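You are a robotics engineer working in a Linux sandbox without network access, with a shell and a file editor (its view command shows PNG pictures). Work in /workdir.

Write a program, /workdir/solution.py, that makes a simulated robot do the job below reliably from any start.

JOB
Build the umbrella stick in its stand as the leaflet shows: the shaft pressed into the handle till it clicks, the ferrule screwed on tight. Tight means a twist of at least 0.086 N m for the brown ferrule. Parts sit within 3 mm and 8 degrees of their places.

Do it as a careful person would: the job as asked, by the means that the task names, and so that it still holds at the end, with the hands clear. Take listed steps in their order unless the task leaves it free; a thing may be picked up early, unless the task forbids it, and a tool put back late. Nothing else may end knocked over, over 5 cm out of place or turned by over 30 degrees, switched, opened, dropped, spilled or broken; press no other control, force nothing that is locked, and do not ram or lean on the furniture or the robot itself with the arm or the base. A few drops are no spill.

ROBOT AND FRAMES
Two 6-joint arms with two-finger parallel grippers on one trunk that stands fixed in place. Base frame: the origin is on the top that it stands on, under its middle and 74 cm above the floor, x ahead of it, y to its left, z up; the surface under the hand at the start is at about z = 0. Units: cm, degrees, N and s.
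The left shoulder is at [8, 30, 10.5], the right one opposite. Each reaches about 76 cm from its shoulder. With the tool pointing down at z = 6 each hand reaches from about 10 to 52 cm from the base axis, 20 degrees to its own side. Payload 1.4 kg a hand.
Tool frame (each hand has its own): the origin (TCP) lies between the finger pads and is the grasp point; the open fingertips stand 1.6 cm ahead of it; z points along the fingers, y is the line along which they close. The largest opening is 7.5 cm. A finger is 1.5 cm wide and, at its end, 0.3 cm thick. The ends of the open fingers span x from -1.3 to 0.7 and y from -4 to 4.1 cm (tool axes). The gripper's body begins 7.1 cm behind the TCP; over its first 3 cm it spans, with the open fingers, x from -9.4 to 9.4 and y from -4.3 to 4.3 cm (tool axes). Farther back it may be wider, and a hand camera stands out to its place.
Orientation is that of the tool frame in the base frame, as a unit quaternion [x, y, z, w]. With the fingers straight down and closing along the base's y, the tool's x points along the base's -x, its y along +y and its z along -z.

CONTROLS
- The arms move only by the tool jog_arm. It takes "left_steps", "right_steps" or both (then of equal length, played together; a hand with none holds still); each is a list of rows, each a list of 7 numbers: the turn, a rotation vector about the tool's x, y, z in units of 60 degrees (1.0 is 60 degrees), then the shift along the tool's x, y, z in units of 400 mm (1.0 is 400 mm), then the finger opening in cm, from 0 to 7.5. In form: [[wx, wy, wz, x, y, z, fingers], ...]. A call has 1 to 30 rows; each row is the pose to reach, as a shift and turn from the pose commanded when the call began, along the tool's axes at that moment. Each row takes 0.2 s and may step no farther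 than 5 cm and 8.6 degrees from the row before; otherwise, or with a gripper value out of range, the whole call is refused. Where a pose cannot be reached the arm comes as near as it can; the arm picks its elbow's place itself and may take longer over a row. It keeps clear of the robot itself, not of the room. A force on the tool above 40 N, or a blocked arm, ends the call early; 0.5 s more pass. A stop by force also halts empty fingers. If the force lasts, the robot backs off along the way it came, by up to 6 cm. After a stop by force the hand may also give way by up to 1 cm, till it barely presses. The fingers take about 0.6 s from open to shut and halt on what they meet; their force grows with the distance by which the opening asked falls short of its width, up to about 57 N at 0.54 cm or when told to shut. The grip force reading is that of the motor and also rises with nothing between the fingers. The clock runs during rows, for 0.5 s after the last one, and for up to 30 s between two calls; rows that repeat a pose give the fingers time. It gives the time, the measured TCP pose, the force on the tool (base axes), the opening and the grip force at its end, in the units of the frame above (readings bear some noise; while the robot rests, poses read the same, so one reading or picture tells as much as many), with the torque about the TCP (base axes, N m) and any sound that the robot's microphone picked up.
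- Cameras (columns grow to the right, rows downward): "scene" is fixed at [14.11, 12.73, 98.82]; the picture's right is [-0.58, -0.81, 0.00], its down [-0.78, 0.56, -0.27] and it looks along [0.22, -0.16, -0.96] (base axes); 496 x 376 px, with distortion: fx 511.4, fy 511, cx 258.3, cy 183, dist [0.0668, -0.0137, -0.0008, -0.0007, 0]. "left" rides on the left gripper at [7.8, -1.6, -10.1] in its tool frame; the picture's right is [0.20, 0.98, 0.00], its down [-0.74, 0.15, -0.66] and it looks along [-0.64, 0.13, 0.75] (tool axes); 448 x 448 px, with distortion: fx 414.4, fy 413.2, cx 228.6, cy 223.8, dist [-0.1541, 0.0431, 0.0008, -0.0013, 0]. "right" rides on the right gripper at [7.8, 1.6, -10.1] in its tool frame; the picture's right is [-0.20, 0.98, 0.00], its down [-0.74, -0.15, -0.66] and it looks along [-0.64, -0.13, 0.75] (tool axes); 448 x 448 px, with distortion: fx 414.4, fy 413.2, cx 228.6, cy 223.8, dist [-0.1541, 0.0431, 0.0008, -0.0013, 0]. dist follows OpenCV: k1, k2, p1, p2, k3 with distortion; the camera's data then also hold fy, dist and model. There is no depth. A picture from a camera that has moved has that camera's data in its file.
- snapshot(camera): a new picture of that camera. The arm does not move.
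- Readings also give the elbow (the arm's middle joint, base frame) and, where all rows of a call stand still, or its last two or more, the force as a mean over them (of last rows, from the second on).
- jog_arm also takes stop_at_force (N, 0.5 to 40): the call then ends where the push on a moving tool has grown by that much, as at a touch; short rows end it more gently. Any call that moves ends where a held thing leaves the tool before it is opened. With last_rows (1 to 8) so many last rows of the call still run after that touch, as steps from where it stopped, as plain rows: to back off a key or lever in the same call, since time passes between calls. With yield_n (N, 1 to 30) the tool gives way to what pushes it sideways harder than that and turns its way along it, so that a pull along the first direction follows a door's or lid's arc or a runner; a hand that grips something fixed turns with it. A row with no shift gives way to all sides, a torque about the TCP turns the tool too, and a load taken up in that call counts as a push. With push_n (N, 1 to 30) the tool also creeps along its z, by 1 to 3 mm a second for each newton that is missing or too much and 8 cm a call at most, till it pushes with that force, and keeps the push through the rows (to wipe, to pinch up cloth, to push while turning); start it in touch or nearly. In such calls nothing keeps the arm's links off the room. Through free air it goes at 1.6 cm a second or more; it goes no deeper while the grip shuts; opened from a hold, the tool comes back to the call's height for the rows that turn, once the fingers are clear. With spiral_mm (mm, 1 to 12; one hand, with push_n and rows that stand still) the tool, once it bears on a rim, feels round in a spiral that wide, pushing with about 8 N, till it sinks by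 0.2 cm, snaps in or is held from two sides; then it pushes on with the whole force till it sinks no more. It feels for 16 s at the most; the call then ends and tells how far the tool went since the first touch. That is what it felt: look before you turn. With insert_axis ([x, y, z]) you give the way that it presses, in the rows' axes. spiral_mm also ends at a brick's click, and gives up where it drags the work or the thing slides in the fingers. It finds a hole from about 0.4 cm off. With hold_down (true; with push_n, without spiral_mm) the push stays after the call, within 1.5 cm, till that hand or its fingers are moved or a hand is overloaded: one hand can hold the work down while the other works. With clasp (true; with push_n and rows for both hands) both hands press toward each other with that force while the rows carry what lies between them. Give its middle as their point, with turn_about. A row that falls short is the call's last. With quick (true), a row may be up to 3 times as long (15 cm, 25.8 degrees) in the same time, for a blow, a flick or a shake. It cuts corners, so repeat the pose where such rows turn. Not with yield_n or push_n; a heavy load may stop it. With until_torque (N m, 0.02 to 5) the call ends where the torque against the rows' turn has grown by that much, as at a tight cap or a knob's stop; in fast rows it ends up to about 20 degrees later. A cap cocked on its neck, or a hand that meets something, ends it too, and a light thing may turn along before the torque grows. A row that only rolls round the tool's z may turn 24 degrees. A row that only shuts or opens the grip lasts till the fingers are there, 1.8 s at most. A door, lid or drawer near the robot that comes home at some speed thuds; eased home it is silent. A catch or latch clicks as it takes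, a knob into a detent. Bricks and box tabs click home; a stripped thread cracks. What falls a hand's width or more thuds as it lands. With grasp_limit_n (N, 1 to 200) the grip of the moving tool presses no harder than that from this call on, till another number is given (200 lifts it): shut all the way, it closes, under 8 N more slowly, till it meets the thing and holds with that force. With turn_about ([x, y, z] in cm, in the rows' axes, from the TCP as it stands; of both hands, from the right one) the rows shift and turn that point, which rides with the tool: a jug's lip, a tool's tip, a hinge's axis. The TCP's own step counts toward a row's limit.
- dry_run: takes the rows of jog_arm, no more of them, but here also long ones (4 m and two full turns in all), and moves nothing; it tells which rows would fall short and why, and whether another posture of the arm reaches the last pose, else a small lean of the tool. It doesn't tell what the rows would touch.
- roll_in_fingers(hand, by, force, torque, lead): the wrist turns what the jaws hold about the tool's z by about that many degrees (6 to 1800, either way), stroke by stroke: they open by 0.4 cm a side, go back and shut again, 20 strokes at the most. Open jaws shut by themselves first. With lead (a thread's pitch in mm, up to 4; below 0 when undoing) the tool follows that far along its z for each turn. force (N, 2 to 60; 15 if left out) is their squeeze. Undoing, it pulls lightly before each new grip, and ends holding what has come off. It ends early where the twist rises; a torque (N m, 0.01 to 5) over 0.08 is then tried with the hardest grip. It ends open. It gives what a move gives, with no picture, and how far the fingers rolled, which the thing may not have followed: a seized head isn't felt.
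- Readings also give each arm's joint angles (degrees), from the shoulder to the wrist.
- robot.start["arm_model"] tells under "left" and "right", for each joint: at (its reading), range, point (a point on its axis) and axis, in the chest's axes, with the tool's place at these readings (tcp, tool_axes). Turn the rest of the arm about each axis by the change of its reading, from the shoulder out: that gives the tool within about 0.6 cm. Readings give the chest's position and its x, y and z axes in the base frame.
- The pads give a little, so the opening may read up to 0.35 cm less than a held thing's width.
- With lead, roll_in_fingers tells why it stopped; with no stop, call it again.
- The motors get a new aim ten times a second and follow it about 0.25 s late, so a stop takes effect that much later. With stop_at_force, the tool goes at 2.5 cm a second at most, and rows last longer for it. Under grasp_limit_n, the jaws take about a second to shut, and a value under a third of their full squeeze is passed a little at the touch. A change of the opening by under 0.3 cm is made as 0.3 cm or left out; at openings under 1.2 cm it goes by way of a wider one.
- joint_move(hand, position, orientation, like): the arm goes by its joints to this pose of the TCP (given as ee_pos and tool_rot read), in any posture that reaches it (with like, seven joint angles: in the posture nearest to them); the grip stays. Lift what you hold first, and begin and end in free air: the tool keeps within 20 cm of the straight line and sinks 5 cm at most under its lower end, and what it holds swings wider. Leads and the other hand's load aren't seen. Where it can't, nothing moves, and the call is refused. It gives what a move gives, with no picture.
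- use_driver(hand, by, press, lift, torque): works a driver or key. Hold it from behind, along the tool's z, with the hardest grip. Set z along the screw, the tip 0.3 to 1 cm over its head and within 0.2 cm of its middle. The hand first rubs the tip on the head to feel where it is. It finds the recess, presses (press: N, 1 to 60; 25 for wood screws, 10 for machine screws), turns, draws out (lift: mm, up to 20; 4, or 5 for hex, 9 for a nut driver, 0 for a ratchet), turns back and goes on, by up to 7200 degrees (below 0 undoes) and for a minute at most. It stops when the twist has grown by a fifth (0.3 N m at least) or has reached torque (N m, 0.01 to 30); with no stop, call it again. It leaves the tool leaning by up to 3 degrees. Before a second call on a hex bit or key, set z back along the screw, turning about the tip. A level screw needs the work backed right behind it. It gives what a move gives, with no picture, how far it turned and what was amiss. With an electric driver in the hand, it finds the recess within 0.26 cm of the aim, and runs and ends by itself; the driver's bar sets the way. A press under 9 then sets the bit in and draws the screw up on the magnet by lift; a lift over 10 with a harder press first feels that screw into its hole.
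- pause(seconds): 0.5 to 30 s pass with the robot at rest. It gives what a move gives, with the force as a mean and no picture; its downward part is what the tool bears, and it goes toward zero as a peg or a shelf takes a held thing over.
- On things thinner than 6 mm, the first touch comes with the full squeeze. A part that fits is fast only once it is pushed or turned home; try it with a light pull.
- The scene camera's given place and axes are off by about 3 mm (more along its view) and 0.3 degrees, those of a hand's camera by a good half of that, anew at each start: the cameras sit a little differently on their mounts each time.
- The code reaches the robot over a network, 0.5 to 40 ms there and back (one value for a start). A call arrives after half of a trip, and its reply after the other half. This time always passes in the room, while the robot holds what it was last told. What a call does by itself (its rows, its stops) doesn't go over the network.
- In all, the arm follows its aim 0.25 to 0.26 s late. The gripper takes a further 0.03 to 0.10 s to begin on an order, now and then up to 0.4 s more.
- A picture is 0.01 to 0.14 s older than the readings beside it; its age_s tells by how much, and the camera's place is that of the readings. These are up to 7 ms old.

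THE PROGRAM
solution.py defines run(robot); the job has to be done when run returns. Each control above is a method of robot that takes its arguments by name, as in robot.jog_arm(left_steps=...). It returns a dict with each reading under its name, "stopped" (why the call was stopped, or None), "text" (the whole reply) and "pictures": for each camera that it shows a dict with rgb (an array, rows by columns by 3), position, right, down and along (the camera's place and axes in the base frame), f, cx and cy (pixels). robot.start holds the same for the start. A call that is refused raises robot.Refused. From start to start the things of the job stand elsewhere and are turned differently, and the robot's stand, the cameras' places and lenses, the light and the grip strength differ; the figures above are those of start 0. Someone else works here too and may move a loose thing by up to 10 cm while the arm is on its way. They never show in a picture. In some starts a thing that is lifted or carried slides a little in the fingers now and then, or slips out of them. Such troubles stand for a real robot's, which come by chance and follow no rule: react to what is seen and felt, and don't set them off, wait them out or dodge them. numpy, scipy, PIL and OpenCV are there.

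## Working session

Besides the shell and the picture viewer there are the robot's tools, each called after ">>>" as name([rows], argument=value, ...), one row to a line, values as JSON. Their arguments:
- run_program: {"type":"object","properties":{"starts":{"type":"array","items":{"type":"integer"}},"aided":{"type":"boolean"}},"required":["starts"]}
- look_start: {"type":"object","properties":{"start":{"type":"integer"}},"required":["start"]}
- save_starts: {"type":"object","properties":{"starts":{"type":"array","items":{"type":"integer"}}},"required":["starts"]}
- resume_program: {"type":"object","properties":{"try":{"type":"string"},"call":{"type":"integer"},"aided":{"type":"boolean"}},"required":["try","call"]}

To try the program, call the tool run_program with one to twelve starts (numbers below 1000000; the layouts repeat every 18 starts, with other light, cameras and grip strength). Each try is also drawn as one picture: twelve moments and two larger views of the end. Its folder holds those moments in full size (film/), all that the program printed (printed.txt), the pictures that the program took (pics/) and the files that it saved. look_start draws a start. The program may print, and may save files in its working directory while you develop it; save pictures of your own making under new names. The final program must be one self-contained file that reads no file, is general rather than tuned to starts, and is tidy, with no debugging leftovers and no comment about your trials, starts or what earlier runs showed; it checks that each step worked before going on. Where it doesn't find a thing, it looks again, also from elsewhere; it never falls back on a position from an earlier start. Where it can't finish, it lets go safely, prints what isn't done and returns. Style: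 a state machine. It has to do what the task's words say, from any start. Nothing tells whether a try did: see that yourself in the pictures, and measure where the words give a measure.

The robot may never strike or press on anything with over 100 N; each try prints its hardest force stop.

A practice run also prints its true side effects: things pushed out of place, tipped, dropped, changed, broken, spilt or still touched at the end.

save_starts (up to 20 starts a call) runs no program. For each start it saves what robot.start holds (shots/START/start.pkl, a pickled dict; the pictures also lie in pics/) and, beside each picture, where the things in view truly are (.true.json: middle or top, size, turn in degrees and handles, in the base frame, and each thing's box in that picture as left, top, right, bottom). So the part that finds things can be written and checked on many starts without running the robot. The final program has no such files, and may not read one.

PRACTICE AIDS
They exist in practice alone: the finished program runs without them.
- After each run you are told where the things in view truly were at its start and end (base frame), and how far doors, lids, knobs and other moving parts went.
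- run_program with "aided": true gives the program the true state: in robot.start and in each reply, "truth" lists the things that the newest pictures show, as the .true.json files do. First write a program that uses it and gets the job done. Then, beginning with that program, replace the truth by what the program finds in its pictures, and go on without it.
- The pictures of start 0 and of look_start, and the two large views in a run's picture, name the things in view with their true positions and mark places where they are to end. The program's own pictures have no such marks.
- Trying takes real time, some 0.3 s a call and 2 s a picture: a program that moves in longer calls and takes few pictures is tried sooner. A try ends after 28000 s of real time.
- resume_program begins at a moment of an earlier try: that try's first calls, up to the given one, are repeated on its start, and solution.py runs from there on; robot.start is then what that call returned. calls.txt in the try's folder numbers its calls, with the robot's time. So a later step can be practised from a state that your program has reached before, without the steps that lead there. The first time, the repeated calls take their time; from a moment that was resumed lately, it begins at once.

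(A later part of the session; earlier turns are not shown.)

```bash
cd /workdir; cat src/h_plan.py src/y_debug.py
```

```text
# ------------------------------------------------------------------------------ planning grasps

TIP = np.array([0.15, 0.0, 1.6])        # the middle of the fingers' end edge, in the tool frame
SOCKET_RIM, HANDLE_TOP, SHAFT_STEP, SHAFT_TIP = 3.25, 6.4, 17.3, 21.33      # heights in the stand

# In the leaflet's order: height of the fingertips on the part, its width there, the squeeze (N), the height of its seat.
Part = collections.namedtuple("Part", "grip width squeeze seat")
PARTS = {"handle": Part(3.6, 3.0, 25, 0.8), "shaft": Part(4.8, 0.77, 200, 3.83), "cup": Part(0.8, 3.8, 8, 6.42),
         "spring": Part(1.8, 1.2, 8, 6.7), "runner": Part(3.2, 2.26, 9, 9.3), "sleeve": Part(1.35, 1.36, 10, 13.7),
         "notch": Part(0.65, 2.36, 12, 17.32), "washer": Part(-0.25, 2.8, 7, 18.62), "rosette": Part(-0.25, 3.72, 7, 18.92),
         "cap": Part(-0.25, 3.2, 8, 19.22), "ferrule": Part(1.2, 1.6, 12, 20.03)}
REVERSIBLE = ("spring", "sleeve", "washer", "rosette")
Grasp = collections.namedtuple("Grasp", "arm hold opening rise")


def hold_on(name, azimuth, lean, depth=0.0, flat=False):
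    """A tool pose in a part's own frame. A disc that lies flat is taken with the fingertips' lower corners."""
    rotation = leaning(azimuth, lean)
    beyond, height = 0.7 if name == "shaft" else 0.25, PARTS[name].grip
    if flat:
        beyond, height = 0.55 * np.cos(rad(lean)) - 0.12, 0.55 * np.sin(rad(lean)) + 0.1
    return pose(spin(2, azimuth) @ (beyond, 0, height) - rotation @ (TIP - depth * UP), rotation)


def release_pose(held, place):
    """The tool pose that sets a held part at a place, or a little higher if the fingertips would meet the table."""
    tool = place @ inverse(held.place)
    return moved(tool, UP * max(0.0, 0.45 - carry(tool, [TIP - (0.6, 0, 0), TIP + (0.6, 0, 0)])[:, 2].min()))


def lean_of(tool):
    """The fingers' lean from straight down, below zero when the camera's side is up."""
    return deg(np.arctan2(-tool[2, 0], -tool[2, 2]))


def azimuth_of(tool):
    return heading(np.cross(tool[:3, 1], UP))


def squared_up(thing):
    """Turns a part's frame within its symmetry, so that its y axis is as level as can be and it points upward."""
    place = thing.place
    if thing.name in REVERSIBLE and place[2, 2] < -0.3:
        place = place @ pose(2 * thing.shape.middle, spin(0, 180))
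    yaw = heading(place[2, :2]) if place[2, 2] < 0.995 else 0.0
    return place @ pose(rotation=spin(2, 90 * round(yaw / 90) if thing.name == "handle" else yaw))


class Planner:
    """Chooses how to take a part so that it can be brought to its place."""

    def __init__(self, rig, bench):
        self.rig, self.bench = rig, bench

    def reaches(self, arm, tools, opening, skip=()):
        """The arm's gaps at some tool poses with the other arm parked, or None if one is out of reach."""
        motors = [arm.chain.motors(tool, 2.5) for tool in tools]
        if any(q is None for q in motors):
            return None
        partner = self.bench.parked(self.rig.other(arm))
        return np.min(self.rig.gaps(arm, np.array(motors), skip, opening, False, partner), 0)

    def stance(self, arm, name, hold):
        """The part's upright pose over the stand, at height zero, in which an arm brings it to its seat best."""
        stand, seat = self.bench.things["stand"].place, PARTS[name].seat
        heights = (seat, seat + 6.0) if name in ("handle", "shaft") else (max(seat, 10.0), SHAFT_TIP + 2.2)
        radial = heading(stand[:3, 3] - arm.chain.base) - azimuth_of(hold)
        yaws = radial + np.array([0, 12, -12, 25, -25, 40, -40, 55, -55])
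        if name == "handle":
            yaws = sorted(heading(stand[:3, 0]) + np.arange(4) * 90, key=lambda yaw: abs(wrap(yaw - radial)))[:2]
        for yaw in yaws:
            place = pose(stand[:3, 3], spin(2, yaw))
            gaps = self.reaches(arm, [moved(place, UP * z) @ hold for z in heights], PARTS[name].width + 1, ("stick", "later", "stand", name))
            if gaps is not None and gaps.min() > 0.6:
                return place
        return None

    def holds(self, thing, direct):
        """Ways to take a part, each with a cost: direct ones suit its way onto the stick, the others only lift it."""
        name, place = thing.name, squared_up(thing)
        lying, flat = bool(place[2, 2] < 0.5), self.bench.lies_flat(thing)
        frames = [place] + [place @ pose(2 * thing.shape.middle, spin(0, 180))] * (lying and name in REVERSIBLE)
        azimuths = range(0, 360, 90 if name == "handle" or lying else 12)
        if lying:
            leans = {60: 0, 56: 0.3, 64: 0.6, 72: 1.2, 80: 1.8, 90: 2.4} if direct else {56: 0, 90: 1, -90: 1, 75: 1.3, -75: 1.3, 105: 1.3, -105: 1.3}
        elif direct:
            leans = {57: 0, 60: 0.5, 54: 0.5} if name == "shaft" else {38: flat, 32: 0.6, 44: 0.6 + flat}
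        else:
            leans = {15: 0, 0: 0.5, 30: 0.3, -15: 1}
        depths = (0.3, 0, -0.2) if lying else (0,) if flat else (0, -0.25)
        for frame, azimuth, lean, depth in itertools.product(frames, azimuths, leans, depths):
            hold = hold_on(name, azimuth, lean, depth, flat)
            tool = frame @ hold
            if -36 < lean_of(tool) < 62 and abs(tool[2, 1]) < 0.3:
                yield leans[lean] + 4 * abs(tool[2, 1]) - 3 * depth, frame, hold

    def grasp(self, thing, direct=True):
        """The best grasp of a part, or None. Sets the part's frame to suit."""
        name, options = thing.name, []
        self.bench.mind_clutter(middle_of(thing))
        for (cost, frame, hold), arm in itertools.product(self.holds(thing, direct), self.rig.arms):
            q = arm.chain.motors(frame @ hold, 4.0)
            if q is not None:
                options.append((cost + (q[5] / 70) ** 2 + 8 / arm.chain.room(q), arm, frame, hold))
        skip = [name] + ["holder"] * (name == "shaft") + ["stick"] * self.bench.is_mounted(thing) + ["later"] * (name == "handle")
        best, fits = None, {}
        for cost, arm, frame, hold in sorted(options, key=lambda option: option[0]):
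            if best is not None and cost > best[0]:
                break
            tool = frame @ hold
            rise = -5.5 * tool[:3, 2] + UP if name == "shaft" and frame[2, 2] > 0.5 else 4.5 * UP - 2 * tool[:3, 2]
            for spare in (1.7, 1.0):
                opening = PARTS[name].width + spare
                gaps = self.reaches(arm, [moved(tool, rise * s) for s in (0, 0.18, 0.55, 1)] + [moved(tool, 5.0 * UP)], opening, skip)
                if gaps is None or gaps.min() < 0.1:
                    continue
                key = arm.hand, round(lean_of(hold))
                if direct and key not in fits:
                    fits[key] = self.stance(arm, name, hold) is not None
                total = cost + 5 * max(0, 1.0 - gaps[1:].min()) + 6 * max(0, 0.25 - gaps[0]) + 1.7 - spare
                if fits.get(key, True) and (best is None or total < best[0]):
                    best = total, frame, Grasp(arm, hold, opening, rise)
        if best is None:
            return None
        thing.place = best[1]
        return best[2]

    def will_be_free(self, thing):
        """Whether a hand will get at a part when the stick stands."""
        self.rig.obstacles["later"] = [prism(self.bench.things["stand"].place, radius=2.0, top=SHAFT_TIP)]
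        try:
            return self.grasp(thing.at(thing.place)) is not None
        finally:
            del self.rig.obstacles["later"]

    def free_spots(self):
        """Places on the bare table with room all round, the roomiest first."""
        grid = np.mgrid[14:49:2, -24:33:2, 0:1].reshape(3, -1).T.astype(float)
        grid = grid[self.bench.open_table(grid, 5.0)]
        others = [p for key, group in self.rig.obstacles.items() if key != "clutter" for p in group]
        others += [prism(pose(cell), radius=1.3, top=3) for cell in self.bench.clutter]
        room = np.minimum(prism_distance(grid, others).min(1), norm(grid - self.bench.things["stand"].place[:3, 3], axis=1) - 7)
        spots = []
        for k in np.argsort(0.05 * norm(grid - (30, 0, 0), axis=1) - np.minimum(room, 6)):
            if room[k] > 2.5 and all(norm(grid[k] - spot) > 3 for spot in spots):
                spots.append(grid[k])
        return spots[:12]

    def resting_place(self, arm):
        """Where to put the held part down, upright if it can be done, so that it can be taken for mounting."""
        held, fallback, upright = arm.load, None, lean_of(inverse(arm.load.place))
        leans = [lean for lean in (upright, upright - 90 * np.sign(upright)) if -37 < lean < 62]
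        for lean, spot in itertools.product(leans, self.free_spots()):
            self.bench.mind_clutter(spot)
            for swerve in sorted(range(-165, 181, 45 if lean == upright else 15), key=abs):
                rotation = leaning(heading(spot - arm.chain.base) + swerve, lean) @ held.place[:3, :3]
                centre = spot - UP * ((held.shape.points - held.shape.middle) @ rotation[2]).min()
                place = pose(centre - rotation @ held.shape.middle, rotation)
                tool = release_pose(held, place)
                gaps = self.reaches(arm, [tool, moved(tool, 6 * UP)], PARTS[held.name].width + 1.4)
                if gaps is not None and gaps.min() > 0.1:
                    fallback = place if fallback is None else fallback
                    if all(self.will_be_free(Thing(held.name, moved(place, rotation=spin(2, error), about=centre)))
                           for error in (0, -9, 9)):
                        return place
        if fallback is None:
            raise Trouble("there is no room to put it down")
        return fallback


# DBG-BEGIN
np.set_printoptions(precision=2, suppress=True, linewidth=170)
LOG = open("log.txt", "w")
VIEWS, NUDGES, FITS, STATES, AIMS = [], [], [], [], {}
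STD = ("t:", "left_", "right_", "chest", "left joints", "right joints")
def _log(self, *a):
    print(f"[{getattr(self, 'calls', 0)} {getattr(self, 'clock', 0):.0f}s]", *a, file=LOG, flush=True)
def _note(self, reply):
    self.calls = getattr(self, "calls", 0) + 1
    self.clock = reply.get("t", 0)
    self.truth = reply.get("truth", getattr(self, "truth", None))
    STATES.append((self.calls, {a.hand: (a.q.copy(), np.array(reply[a.hand + "_force"]), np.array(reply[a.hand + "_torque"]), a.opening, reply[a.hand + "_grip_force"]) for a in self.arms}))
    extra = [l for l in reply["text"].splitlines() if not l.startswith(STD)]
    if extra and extra != ["taken"] or reply["stopped"]:
        self.log("REPLY", reply["stopped"], extra)
def _keep(self, view, picture):
    self.calls = getattr(self, "calls", 0) + 1
    view.index = len(VIEWS)
    VIEWS.append(dict(pic={k: v for k, v in picture.items() if k != "rgb"}, jpg=cv2.imencode(".png", view.rgb)[1], tint=view.tint, truth=getattr(self, "truth", None), hand=view.arm.hand if view.arm else None,
        pose=view.pose.copy(), tag=getattr(self, "tag", ""), call=self.calls,
        arms={a.hand: dict(q=a.q.copy(), slack=a.slack.copy(), opening=a.opening, offset=a.chain.offset.copy(), mount=a.mount, tool=a.tool,
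                           load=a.load.name if a.load else None, in_hand=a.load.place.copy() if a.load else None) for a in self.arms}))
def _dump(robot, extra=None):
    pickle.dump((robot.start, VIEWS, dict(extra or {}, nudges=NUDGES, fits=FITS, states=STATES, aims=AIMS)), open("views.pkl", "wb"))
def _record(label, views, things):
    FITS.append((label, [(v.index, v.pose.copy(), {h: t.copy() for h, t in v.tools.items()}) for v in views],
                 [(t.name, t.place.copy(), t.holder.hand if t.holder else None) for t in things], [None if t.shape is SHAPES[t.name] else t.shape.lofts for t in things]))
    return len(FITS) - 1
Rig.log, Rig.note, Rig.keep = _log, _note, _keep
import sys, types, base64, zlib
def _module():
    m = types.ModuleType(__name__); m.__dict__.update(globals()); sys.modules[__name__] = m
def _checkpoint(job, state):
    _module()
    rig, bench = job.rig, job.bench
    saved = rig.robot, bench.views, bench.scenes
    rig.robot, bench.views, bench.scenes = None, [], []
    Shape.__reduce__ = lambda s: (Shape, tuple(s.lofts))
    open(f"ck_{rig.calls:04d}_{state.name}_{job.name}.pkl", "wb").write(pickle.dumps((job, state.name)))
    rig.robot, bench.views, bench.scenes = saved
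def _resume(robot, blob):
    _module()
    job, state = pickle.loads(zlib.decompress(base64.b64decode(blob)))
    job.rig.robot = robot
    if AT:
        job.rig.calls = AT[0] - 1
        job.rig.take(robot.start if "left_ee_pos" in robot.start else robot.pause(seconds=0.5))
        for a in job.rig.arms: a.aim = np.array(AT[1].get(a.hand, a.aim))
        for n, p, h in AT[2]:
            if h: job.arm.load.place = np.array(p)
            else: job.target = job.built().at(np.array(p))
    return job, State[state]
def _truth(rig, name):
    full = dict(handle='square blue handle',cup='yellow tip cup',spring='buffer spring',runner='slim runner',sleeve='white stop sleeve',notch='top notch',washer='green felt washer',rosette='red rosette',cap='silver top cap',shaft='short shaft',ferrule='brown ferrule').get(name)
    return "".join("<%.1f %.1f %.1f t%d y%d>" % (*t["centre"], t["tilt"], t["yaw"]) for t in getattr(rig, "truth", None) or [] if t["name"] == full)
RESUME = AT = None
STOP_AFTER = None
# DBG-END
```

```bash
cd /workdir; sed -n 1,290p src/i_job.py
```

```text
# ---------------------------------------------------------------------------------- the job

State = enum.Enum("State", "WAKE SURVEY NEXT FIND PICK SET_ASIDE SEAT INSERT PRESS THREAD SCREW CHECK RECOVER FINISH")
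MOUNTING = {"handle": State.SEAT, "shaft": State.INSERT}
TIGHT = 0.086               # N m that the ferrule needs
TWIST_MARGIN = 0.035        # N m by which the measured twist has to pass that
SEEN = 0.43                 # score from which a part counts as seen on the stand
PATIENCE = 6                # troubles that are put up with for one part


class Job:
    """The state machine. Each state is the method of its name and returns the state that follows."""

    def __init__(self, robot):
        self.rig = Rig(robot)
        self.bench = Bench(self.rig)
        self.planner = Planner(self.rig, self.bench)
        self.todo, self.name = list(PARTS), None
        self.arm, self.direct = self.rig.right, True
        self.target, self.joined = None, False
        self.troubles, self.set_asides, self.doubts = collections.Counter(), collections.Counter(), []
        self.unseen = set()

    def work(self, state=State.WAKE):
        while state is not None:
            self.rig.log("==", state.name, self.name)  #DBG
            self.rig.tag = f"{state.name} {self.name}"  #DBG
            if hasattr(self.rig, "calls"): _checkpoint(self, state)  #DBG
            if STOP_AFTER and STOP_AFTER == (state.name, self.name): return  #DBG
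            try:
                state = getattr(self, state.name.lower())()
            except (Trouble, ArithmeticError, LookupError, ValueError, cv2.error) as trouble:
                self.rig.log("TROUBLE", trouble, "" if isinstance(trouble, Trouble) else __import__("traceback").format_exc())  #DBG
                print(f"{(self.name or 'survey').capitalize()}: {trouble}.")
                self.troubles[self.name] += 1
                state = State.RECOVER if self.troubles[self.name] <= PATIENCE else State.FINISH

    # -- getting to know the table

    def wake(self):
        """Lifts both hands straight up, clear of anything that may stand near them, and finds the stand."""
        for arm in self.rig.arms:
            x, y, z = arm.tool[:3, 3]
            path = [arm.chain.motors(pose([x, y, h], leaning(0, np.interp(h, [13, 16, 25], [0, 14, 40]))), -3)
                    for h in np.linspace(z + 1, 25, 12)]
            if z < 20 and lean_of(arm.tool) < 10:
                self.rig.follow(arm, [q for q in path if q is not None], 1.5)
                self.rig.regain(arm)
        self.rig.obstacles["shaft"] = [prism(pose([35, 0, 0]), (20, 34), top=18.6)]
        self.bench.overview()
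        self.bench.find_fixtures()
        return State.SURVEY

    def survey(self):
        """Calibrates the arms and finds every part."""
        self.bench.calibrate()
        if not self.bench.find_holder():
            raise Trouble("the shaft is not to be seen")
        for name in SEARCH_ORDER:
            self.bench.find(name, self.bench.scenes)
        self.bench.find_clutter()
        return State.NEXT

    def next(self):
        """Chooses the next part; first comes any that lies so that the stick would bar the way to it."""
        if not self.todo:
            return State.FINISH
        self.name, self.direct, self.joined = self.todo[0], True, False
        for name in self.todo[2:] if "shaft" in self.todo else ():
            thing = self.bench.things.get(name)
            if thing and tilt_of(thing) > 20 and not self.set_asides[name] and not self.planner.will_be_free(thing):
                self.set_asides[name] += 1
                if self.planner.grasp(thing, False):
                    self.name, self.direct = name, False
                    break
        return State.PICK if self.name in self.bench.things else State.FIND

    def find(self):
        """Looks for a part that is not where it was: from above first, then with the hands' cameras."""
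        bench, name = self.bench, self.name
        bench.overview()
        bench.follow_boards()
        bench.forget(name)
        if name == "shaft" and bench.find_holder() or bench.find(name, bench.scenes) or bench.sweep(name):
            self.unseen.discard(name)
            bench.find_clutter()
            return State.PICK
        if name not in self.unseen:
            raise Trouble("it is not to be seen")
        self.doubts.append(f"the {name} was let go on the stick but not seen there")
        return self.tick_off()

    # -- taking a part and putting it down

    def glance(self, arm, thing, reach):
        """Corrects a resting part's bearing from one picture. Returns whether it still lies where it was seen."""
        view, screens = self.rig.snapshot(arm), self.bench.screens(thing.name, middle_of(thing))
        before, camera, tilt = thing.place, view.pose, 1.0 if tilt_of(thing) > 3 else 1e-3
        score = [locate([view], thing, (span, span, span), screens)[0] for span in (reach, 0.25)][-1]
        fit([view], {thing: [1e-3, 1e-3, 1e-3, tilt, tilt, 3], view: [1e-3, 1e-3, 1e-3, 0.4, 0.4, 0.4]}, screens)
        shift = carry(camera @ inverse(view.pose), middle_of(thing)) - carry(before, thing.shape.middle)
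        shift -= unit(middle_of(thing) - view.eye) * (shift @ unit(middle_of(thing) - view.eye))
        self.rig.log("glance", _record("glance", [view], [thing]), round(score, 2), shift, turn_of(thing.place[:3, :3] @ before[:3, :3].T), _truth(self.rig, thing.name))  #DBG
        thing.place = moved(thing.place, carry(before, thing.shape.middle) + shift - middle_of(thing))
        return score > 0.25 and norm(shift) < 1.0

    def make_room(self, thing):
        """Turns to the nearest loose neighbour of a part that no hand can get at."""
        near = [(norm(middle_of(other) - middle_of(thing)), name) for name, other in self.bench.things.items()
                if name in self.todo and name not in (thing.name, "shaft", *DISCS) and self.set_asides[name] < 2]
        for distance, name in sorted(near):
            if distance < 12 and self.planner.grasp(self.bench.things[name], False):
                self.set_asides[name] += 1
                self.name, self.direct = name, False
                return State.PICK
        self.bench.forget(thing.name)
        raise Trouble("no hand can get at it")

    def pick(self):
        """Takes the part: so that it can be mounted if that can be done, or else so as to set it aside."""
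        rig, name = self.rig, self.name
        thing, part = self.bench.things[name], PARTS[name]
        grasp, self.joined = self.planner.grasp(thing, self.direct), False
        if grasp is None and self.direct:
            grasp, self.direct = self.planner.grasp(thing, False), False
        if grasp is None:
            return self.make_room(thing)
        arm = self.arm = grasp.arm
        rig.log("grasp", arm.hand, self.direct, "lean %.0f world %.0f az %.0f open %.1f" % (lean_of(grasp.hold), lean_of(thing.place @ grasp.hold), azimuth_of(thing.place @ grasp.hold), grasp.opening), thing.place[:3, 3])  #DBG
        self.bench.park(rig.other(arm))
        arm.grip = OPEN
        rig.travel(arm, arm.chain.motors(moved(thing.place @ grasp.hold, grasp.rise), 0.5))
        for share, reach in ((0.7, 0.6), (0.35, 0.5)):
            rig.slide(arm, moved(thing.place @ grasp.hold, share * grasp.rise), 0.8)
            if not self.glance(arm, thing, reach):
                raise Trouble("it is no longer where it was")
            arm.grip = grasp.opening
        goal = thing.place @ grasp.hold
        rig.slide(arm, goal, 0.5)
        rig.settle(arm, goal, TIP, (0.12, 0.1, 1.5, 2.0), tries=5)
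        if self.bench.lies_flat(thing):
            self.sink(0.45, arm.tool[:3, 3])
        rig.squeeze(arm, part.squeeze)
        rig.log("gripped", arm.opening, STATES[-1][1][arm.hand][4])  #DBG
        if abs(arm.opening - part.width + 0.05) > 0.3:
            raise Trouble("the fingers did not close on it")
        held = arm.load = Thing(name, inverse(arm.tool) @ thing.place, arm)
        axis = held.place[:3, 2]
        held.place = moved(held.place, rotation=swing(axis, axis * [1, 0, 1]), about=carry(held.place, UP * part.grip))
        held.place[1, 3] = 0
        self.bench.forget(name)
        rig.slide(arm, moved(arm.tool, 5.0 * UP), 0.6)
        view = rig.snapshot(arm)  #DBG
        rig.log("lifted", _record("lifted", [view], [held]), arm.opening, round(locate([view], held.at(held.place), (0.4, 0.2, 0.4))[0], 2), _truth(rig, name))  #DBG
        self.check_hold()
        return MOUNTING.get(name, State.THREAD) if self.direct else State.SET_ASIDE

    def check_hold(self):
        if self.arm.opening < max(PARTS[self.name].width - 0.9, 0.35):
            self.arm.load = None
            raise Trouble("it slipped out of the fingers")

    def let_go(self, spare=1.4):
        """Opens the fingers and draws the hand away: backward from the stand, upward from the table."""
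        rig, arm = self.rig, self.arm
        rig.set_grip(arm, min(OPEN, PARTS[self.name].width + spare))
        arm.load, tool = None, arm.tool
        at_stand = norm((tool - self.bench.things["stand"].place)[:2, 3]) < 3.5
        away = -5 * unit(np.cross(tool[:3, 1], UP)) + 0.5 * UP if at_stand else 4.5 * UP - 2 * tool[:3, 2]
        if rig.straight(arm, moved(tool, away)) is not None:
            rig.slide(arm, moved(tool, away), 0.8)

    def put_down(self):
        """Sets the held part on a free spot of the table, and returns that spot."""
        rig, arm = self.rig, self.arm
        place = self.planner.resting_place(arm)
        goal = release_pose(arm.load, place)
        rig.log("resting place", place[:3, 3], place[:3, 2], lean_of(goal))  #DBG
        self.bench.park(rig.other(arm))
        self.bench.mind_clutter(place[:3, 3])
        rig.travel(arm, arm.chain.motors(moved(goal, 6 * UP), 0.5))
        self.check_hold()
        rig.slide(arm, moved(goal, 0.8 * UP), 0.6)
        rig.slide(arm, moved(goal, -0.2 * UP), 0.3, learn=False)
        self.let_go()
        self.bench.note(self.name, Thing(self.name, place))
        return middle_of(self.bench.things[self.name])

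    def set_aside(self):
        """Puts the part where it is easier to take, and looks at how it has come to rest."""
        bench, name = self.bench, self.name
        self.set_asides[name] += 1
        if self.set_asides[name] > PATIENCE:
            return State.FINISH
        point = self.put_down()
        bench.views, bench.tried = [], []
        score, thing = bench.verify(name, point, True)
        if score < 0.35:
            raise Trouble("it did not stay where it was put")
        bench.note(name, thing)
        return State.NEXT

    # -- bringing a part to the stand

    def mounted(self):
        """The things that are in the stand, each where it belongs."""
        stand = self.bench.things["stand"].place
        return [Thing(name, stand @ pose(UP * part.seat)) for name, part in PARTS.items() if name not in self.todo]

    def built(self):
        """What the next part goes into or onto, as one thing with the stand's frame."""
        stand, names = self.bench.things["stand"], [thing.name for thing in self.mounted()]
        names = [name for name in names[1:] if name != "spring"] or names
        lofts = [loft + UP * PARTS[name].seat for name in names for loft in SHAPES[name].lofts]
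        return Thing("stand", stand.place, shape=Shape(*(lofts or stand.shape.lofts)))

    def foot(self):
        return (self.arm.tool @ self.arm.load.place)[:3, 3]

    def height(self):
        """How high the held part's foot is in the stand."""
        return carry(inverse(self.target.place), self.foot())[2]

    def mate(self, level, offset=(0, 0, 0)):
        """The tool pose that has the held part in line with the target, its foot at a level."""
        held, target = self.arm.load, self.target.place
        now = (self.arm.tool @ held.place)[:3, :3]
        rotation = swing(now[:, 2], target[:3, 2]) @ now
        if self.name == "handle":
            rotation = spin(2, wrap(heading(target[:3, 0]) - heading(rotation[:, 0]), 90)) @ rotation
        return pose(carry(target, UP * level) + offset, rotation) @ inverse(held.place)

    def bring(self, level):
        """Carries the part over the stand, and sets the other hand's camera to watch it meet its target at a level."""
        rig, arm, helper = self.rig, self.arm, self.rig.other(self.arm)
        self.target, hold = self.built(), inverse(arm.load.place)
        self.bench.mind_clutter(self.target.place[:3, 3])
        stance = self.planner.stance(arm, self.name, hold)
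        if stance is None:
            self.direct = False
            raise Trouble("it sits in the fingers so that it cannot be brought to the stand")
        rig.travel(arm, arm.chain.motors(moved(stance, UP * (level + 2.2)) @ hold, 0.5))
        working = arm.chain.motors(moved(stance, UP * level) @ hold, 0.5)
        bearing, point = azimuth_of(stance @ hold) - 90 * arm.chain.side, stance[:3, 3] + UP * (level + 0.5)
        helper.grip = OPEN
        rig.travel(helper, self.bench.vantage(helper, point, bearing, 50 if level > 10 else 38, 20, working)[1])
        self.check_hold()
        self.measure(0.8)
        rig.slide(arm, self.mate(level + 0.6), 0.5)

    def measure(self, reach=0.3):
        """Finds the held part and its target in both hands' pictures."""
        rig, held, target = self.rig, self.arm.load, self.target
        self.check_hold()
        views = [rig.snapshot(self.arm), rig.snapshot(rig.other(self.arm))]
        before = held.place, target.place  #DBG
        target.shape.middle = UP * self.height()
        support = track(views, held, target, reach)
        rig.log("measure", _record("measure", views, [held, target]), support.pop("options"), "held", held.place[:3, 3] - before[0][:3, 3], turn_of(held.place[:3, :3] @ before[0][:3, :3].T)[1].round(1), "target", carry(target.place, UP * self.height()) - carry(before[1], UP * self.height()), (target.place[:2, 2] * 57.3).round(1), np.array([v[0] for v in support.values()]).round(1),  #DBG
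                "rel", carry(inverse(target.place), self.foot()), "tilt %.1f" % angle_between((self.arm.tool @ held.place)[:3, 2], target.place[:3, 2]), _truth(rig, held.name))  #DBG

    def course(self, point):
        """How a point of the hand moves for each cm that it rises by the shoulder alone."""
        way = self.arm.chain.twists(self.arm.links, point)[:3, 1]
        return way / way[2]

    def line_up(self, level, gap, play, offset):
        """Brings the foot to a gap over a level, so that sinking by the shoulder alone takes it into its target."""
        arm = self.arm
        within = np.array([play, 0.6 * gap, 1.3, 1.5 if self.name == "handle" else 10])
        for attempt in range(5):
            self.measure(0.6 if attempt == 0 else 0.3)
            course, foot = self.course(self.foot()), arm.load.place[:3, 3]
            goal = self.mate(level, offset + gap * course)
            if self.rig.settle(arm, goal, foot, within * (1.3 + 0.15 * attempt), course, 0) <= 1:
                return
            self.rig.settle(arm, goal, foot, within, course, 8)

    def sink(self, depth, point):
        """Lowers a point of the hand by the shoulder alone, which moves it straighter than all joints together do."""
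        arm = self.arm
        q = arm.q  #DBG
        aims, slope = np.tile(arm.q + arm.rest, (6, 1)), arm.chain.twists(arm.links, point)[2, 1]
        aims[:, 1] = arm.q[1] + arm.lag[1, 1] - depth / slope * np.array([0.3, 0.55, 0.8, 1, 1, 1])
        self.rig.send(arm, aims)
        self.rig.log("sank", round(depth, 2), "dq", arm.q - q, arm.force)  #DBG

    def enter(self, level, play, tries=6):
```

```bash
cd /workdir; sed -n 290,530p src/i_job.py
```

```text
    def enter(self, level, play, tries=6):
        """Gets the part's foot past an edge at a level; when it catches, lifts it and aims anew, a little beside."""
        for attempt in range(tries):
            offset = 0.5 * play * min(attempt, 4) * spin(2, 137 * attempt)[:, 0]
            self.line_up(level, 0.45 if self.name in ("shaft", "spring") else 0.33, play, offset)
            upright = self.target.place
            self.sink(self.height() - level + 0.85, self.foot())
            self.measure(0.8)
            height, beside = self.height(), norm(carry(inverse(self.target.place), self.foot())[:2])
            self.target.place = upright
            self.rig.log("enter", attempt, "depth %.2f beside %.2f" % (level - height, beside))  #DBG
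            if height < level - 0.35 and beside < 0.33:
                self.joined = True
                return True
            self.rig.slide(self.arm, self.mate(level + 0.55), 0.3, learn=False)
        return False

    def lower(self, level):
        """Leads the part down along its target step by step; where it binds, sets it straight, and stops if that is no help."""
        binds = 0
        while self.height() > level + 0.35 and binds < 3:
            start, upright = self.height(), self.target.place
            goal = max(level, start - 1.8)
            self.rig.slide(self.arm, self.mate(goal), 0.4, learn=False)
            self.rig.log("lowered", "%.2f for %.2f" % (self.height(), goal), carry(inverse(upright), self.foot())[:2])  #DBG
            if self.height() > goal + min(0.6, 0.6 * (start - goal)):
                binds += 1
                self.measure(0.8)
                self.target.place = upright
                self.rig.slide(self.arm, self.mate(self.height() + 0.2), 0.3, learn=False)

    # -- mounting

    def seat(self):
        """Sets the handle into the stand's socket."""
        self.bring(SOCKET_RIM)
        if not self.enter(SOCKET_RIM, 0.08):
            raise Trouble("it does not go into the socket")
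        self.lower(PARTS["handle"].seat - 0.1)
        self.let_go()
        return State.CHECK

    def insert(self):
        """Stands the shaft in the handle's hole."""
        self.bring(HANDLE_TOP)
        if not self.enter(HANDLE_TOP, 0.05):
            raise Trouble("it does not go into the handle")
        self.lower(PARTS["shaft"].seat + 0.1)
        self.rig.set_grip(self.arm, 3.0)
        self.arm.load = None
        return State.PRESS

    def press(self):
        """Takes the shaft higher up with the hand nearly upright, and presses it straight down till it clicks."""
        rig, arm, base = self.rig, self.arm, self.target.place[:3, 3]
        azimuth = heading(base - arm.chain.base)
        tools = [pose(base + UP * z - leaning(azimuth, lean) @ (0, 0, 0.3), leaning(azimuth, lean))
                 for z, lean in ((12.3, 55), (14.8, 40), (14.8, 28), (14.0, 15))]
        for tool in tools[:-1]:
            rig.slide(arm, tool, 1.0)
        rig.heard = ""
        for strongest in (24, 30, 36):
            rig.slide(arm, tools[-1], 1.0)
            rig.settle(arm, tools[-1], within=(0.12, 0.3, 1.0, 3.0), tries=5)
            rig.squeeze(arm, 200)
            if arm.opening < 0.4:
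                raise Trouble("it does not stand in the handle")
            q, top = arm.q, arm.tool[2, 3]
            per_newton = -deg(arm.chain.twists(arm.links, base + 5 * UP)[2]) / 100 / STIFFNESS
            for force in np.linspace(6, strongest, 6):
                aim = q + arm.rest + per_newton * force
                rig.send(arm, [(arm.aim + aim) / 2, aim, aim])
                rig.log("press", force, (top - arm.tool[2, 3]).round(2), arm.force)  #DBG
                if rig.clicked() or arm.tool[2, 3] < top - 1.0:
                    break
            rig.send(arm, np.linspace(arm.aim, arm.q + arm.rest, 5)[1:])
            rig.set_grip(arm, 3.0)
            if rig.clicked():
                break
        else:
            self.doubts.append("the shaft gave no click")
        for tool in tools[-2:0:-1]:
            rig.slide(arm, tool, 1.0)
        self.let_go(2.2)
        return State.CHECK

    def thread(self):
        """Puts a part over the shaft's tip and leads it down as far as the hand can follow."""
        part = PARTS[self.name]
        self.bring(SHAFT_TIP)
        if not self.enter(SHAFT_TIP, 0.05 if part.seat > SHAFT_STEP else 0.07):
            raise Trouble("it does not go over the tip")
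        if self.name == "ferrule":
            self.rig.set_grip(self.arm, 3.8)
            self.arm.load = None
            return State.SCREW
        if part.seat < SHAFT_STEP:
            self.lower(SHAFT_STEP + 0.6)
        if part.seat > SHAFT_STEP or self.enter(SHAFT_STEP, 0.04, 4):
            room = 7.1 / max(np.cos(rad(lean_of(self.arm.tool))), 0.1)
            self.lower(max(part.seat + 0.8, SHAFT_TIP - room - part.grip, 10.0))
        self.let_go()
        return State.CHECK

    def swing_round(self, azimuth, speed, sink=0.0):
        """Swings the hand about the stick's axis, to an azimuth that counts from the line to its shoulder."""
        arm, centre = self.arm, carry(self.target.place, UP * (PARTS["ferrule"].seat + 0.1 - sink))
        radial = heading(centre - arm.chain.base)
        now = wrap(azimuth_of(arm.tool) - radial)
        path = [arm.chain.motors(pose(centre) @ hold_on("ferrule", radial + a, 40), 0)
                for a in np.linspace(now, azimuth, int(abs(azimuth - now) / 5) + 2)[1:]]
        if any(q is None for q in path):
            raise Trouble("the hand cannot swing round the stick")
        self.rig.follow(arm, path, speed, learn=False)
        return arm.torque[2] + np.cross(arm.tool[:3, 3] - centre, arm.force)[2] / 100

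    def stroke(self, squeeze, stops=(10, -10, -30, -45)):
        """Turns the ferrule on by a quarter, unless it slips in the fingers. Returns the mean torque at some stops."""
        self.swing_round(45, 4.0)
        self.rig.squeeze(self.arm, squeeze)
        if self.arm.opening < 1.0:
            raise Trouble("it is not on the tip")
        torques = [self.swing_round(azimuth, 3.0, 0.35) for azimuth in stops]
        self.rig.snapshot(self.arm) if len(stops) > 1 else None  #DBG
        self.rig.log("stroke", squeeze, np.array(torques), np.mean(torques).round(3), STATES[-1][1][self.arm.hand][4], _truth(self.rig, "ferrule"), _truth(self.rig, "shaft"))  #DBG
        self.rig.set_grip(self.arm, 3.8)
        return np.mean(torques)

    def screw(self):
        """Screws the ferrule on. The fingers are the torque limiter, and the twist is what they bear beyond free running."""
        rig, arm = self.rig, self.arm
        self.bench.park(rig.other(arm))
        rig.slide(arm, pose(carry(self.target.place, UP * (PARTS["ferrule"].seat + 0.4))) @ hold_on("ferrule", azimuth_of(arm.tool), 40))
        for _ in range(9):
            self.stroke(8, [-45])
        free = np.mean([self.stroke(8) for _ in range(4)])
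        squeeze, twists = 36, [0.0]
        while min(twists[-2:]) < TIGHT + TWIST_MARGIN and len(twists) < 24:
            twists.append(self.stroke(squeeze) - free)
            if 0.05 < min(twists[-2:]) and twists[-1] < TIGHT + TWIST_MARGIN:
                squeeze = min(squeeze + 6, 66)
        print(f"Ferrule: twist {np.mean(twists[-2:]):.2f} N m.")
        rig.log("twists", np.array(twists))  #DBG
        if np.mean(twists[-2:]) < TIGHT:
            self.doubts.append("the ferrule did not come tight")
        self.swing_round(-8, 4.0)
        rig.squeeze(arm, 12)
        self.swing_round(4, 0.8, 0.4)
        rig.snapshot(arm), rig.log("turned back", _truth(rig, "ferrule"), _truth(rig, "shaft"))  #DBG
        self.let_go()
        return State.CHECK

    # -- checking and recovering

    def seen_on_stand(self, views, level):
        """How clearly the best of some pictures shows the part on the stand's axis, its foot at a level."""
        scores = [0.0]
        for view in views:
            stick = self.built()
            thing = Thing(self.name, stick.place @ pose(UP * level))
            stick.shape.middle = UP * level + thing.shape.middle
            locate([view], stick, (0.8, 0.8, 0.3), [thing], edge_chart)
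            edges, colour = (locate([view], thing.at(stick.place @ pose(UP * level)), (0.25,) * 3, [stick], charting)[0]
                             for charting in (edge_chart, colour_chart))
            scores.append(edges * colour ** 0.25)
        self.rig.log("on stand", round(level, 2), np.array(scores[1:]), _record("check", views, [thing, stick]), _truth(self.rig, self.name), _truth(self.rig, "handle"))  #DBG
        return max(scores)

    def check(self):
        """Looks whether the part has reached its seat; one that hangs higher up is taken off and put on again."""
        bench, name, seat = self.bench, self.name, PARTS[self.name].seat
        stand = bench.things["stand"].place
        views, bench.views, bench.tried = [self.rig.snapshot(arm) for arm in self.rig.arms], [], []
        self.joined = False
        for _ in range(3):
            if self.seen_on_stand(views, seat) > SEEN:
                return self.tick_off()
            if bench.look(carry(stand, UP * seat + SHAPES[name].middle), 24, 35):
                views = bench.views[-1:]
        low, high = {"handle": (1.4, SOCKET_RIM), "shaft": (4.4, HANDLE_TOP)}.get(name, (max(seat + 0.6, SHAFT_STEP), SHAFT_TIP))
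        score, level = max((self.seen_on_stand(bench.views, level), level) for level in np.arange(low, high + 0.3, 0.5))
        if score < SEEN:
            self.unseen.add(name)
            raise Trouble("it is not to be seen on the stand")
        bench.note(name, Thing(name, stand @ pose(UP * level)))
        self.troubles[name] += 1
        return State.PICK if self.troubles[name] <= PATIENCE else State.FINISH

    def tick_off(self):
        self.todo.remove(self.name)
        self.rig.obstacles["stick"] = [p for thing in self.mounted() for p in footprint(thing)]
        return State.NEXT

    def recover(self):
        """Gets the hand free after a trouble, and chooses how to go on."""
        arm = self.arm
        if self.name is None:
            return State.WAKE
        if arm.load is not None:
            self.check_hold()
        self.bench.park(self.rig.other(arm))
        if arm.load is None or self.joined:
            self.let_go()
            return State.CHECK if self.joined else State.FIND
        if self.rig.straight(arm, moved(arm.tool, 2 * UP)) is not None:
            self.rig.slide(arm, moved(arm.tool, 2 * UP), 0.5)
        again = self.direct and (self.troubles[self.name] % 2 or self.name in ("shaft", *DISCS))
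        return MOUNTING.get(self.name, State.THREAD) if again else State.SET_ASIDE

    def finish(self):
        """Lets go of whatever is held, takes the hands away, and says what is not done."""
        steps = [self.let_go if self.joined else self.put_down] * (self.arm.load is not None)
        steps += [functools.partial(self.rig.set_grip, self.arm, OPEN)] * (self.arm.grip < 1)
        for step in steps + [functools.partial(self.bench.park, arm) for arm in self.rig.arms]:
            try:
                step()
            except (Trouble, ArithmeticError, LookupError, ValueError) as trouble:
                print(f"Clearing the hands: {trouble}.")
        undone = [f"the {name} is not on the stick" for name in self.todo] + self.doubts
        print(f"Not done: {'; '.join(undone)}." if undone else "The umbrella stick is built.")


def run(robot):
    # DBG-BEGIN
    try:
        if RESUME:
            job, state = _resume(robot, RESUME)
            return job.work(state)
        return Job(robot).work()
    finally:
        _dump(robot)
    # DBG-END
    Job(robot).work()
```

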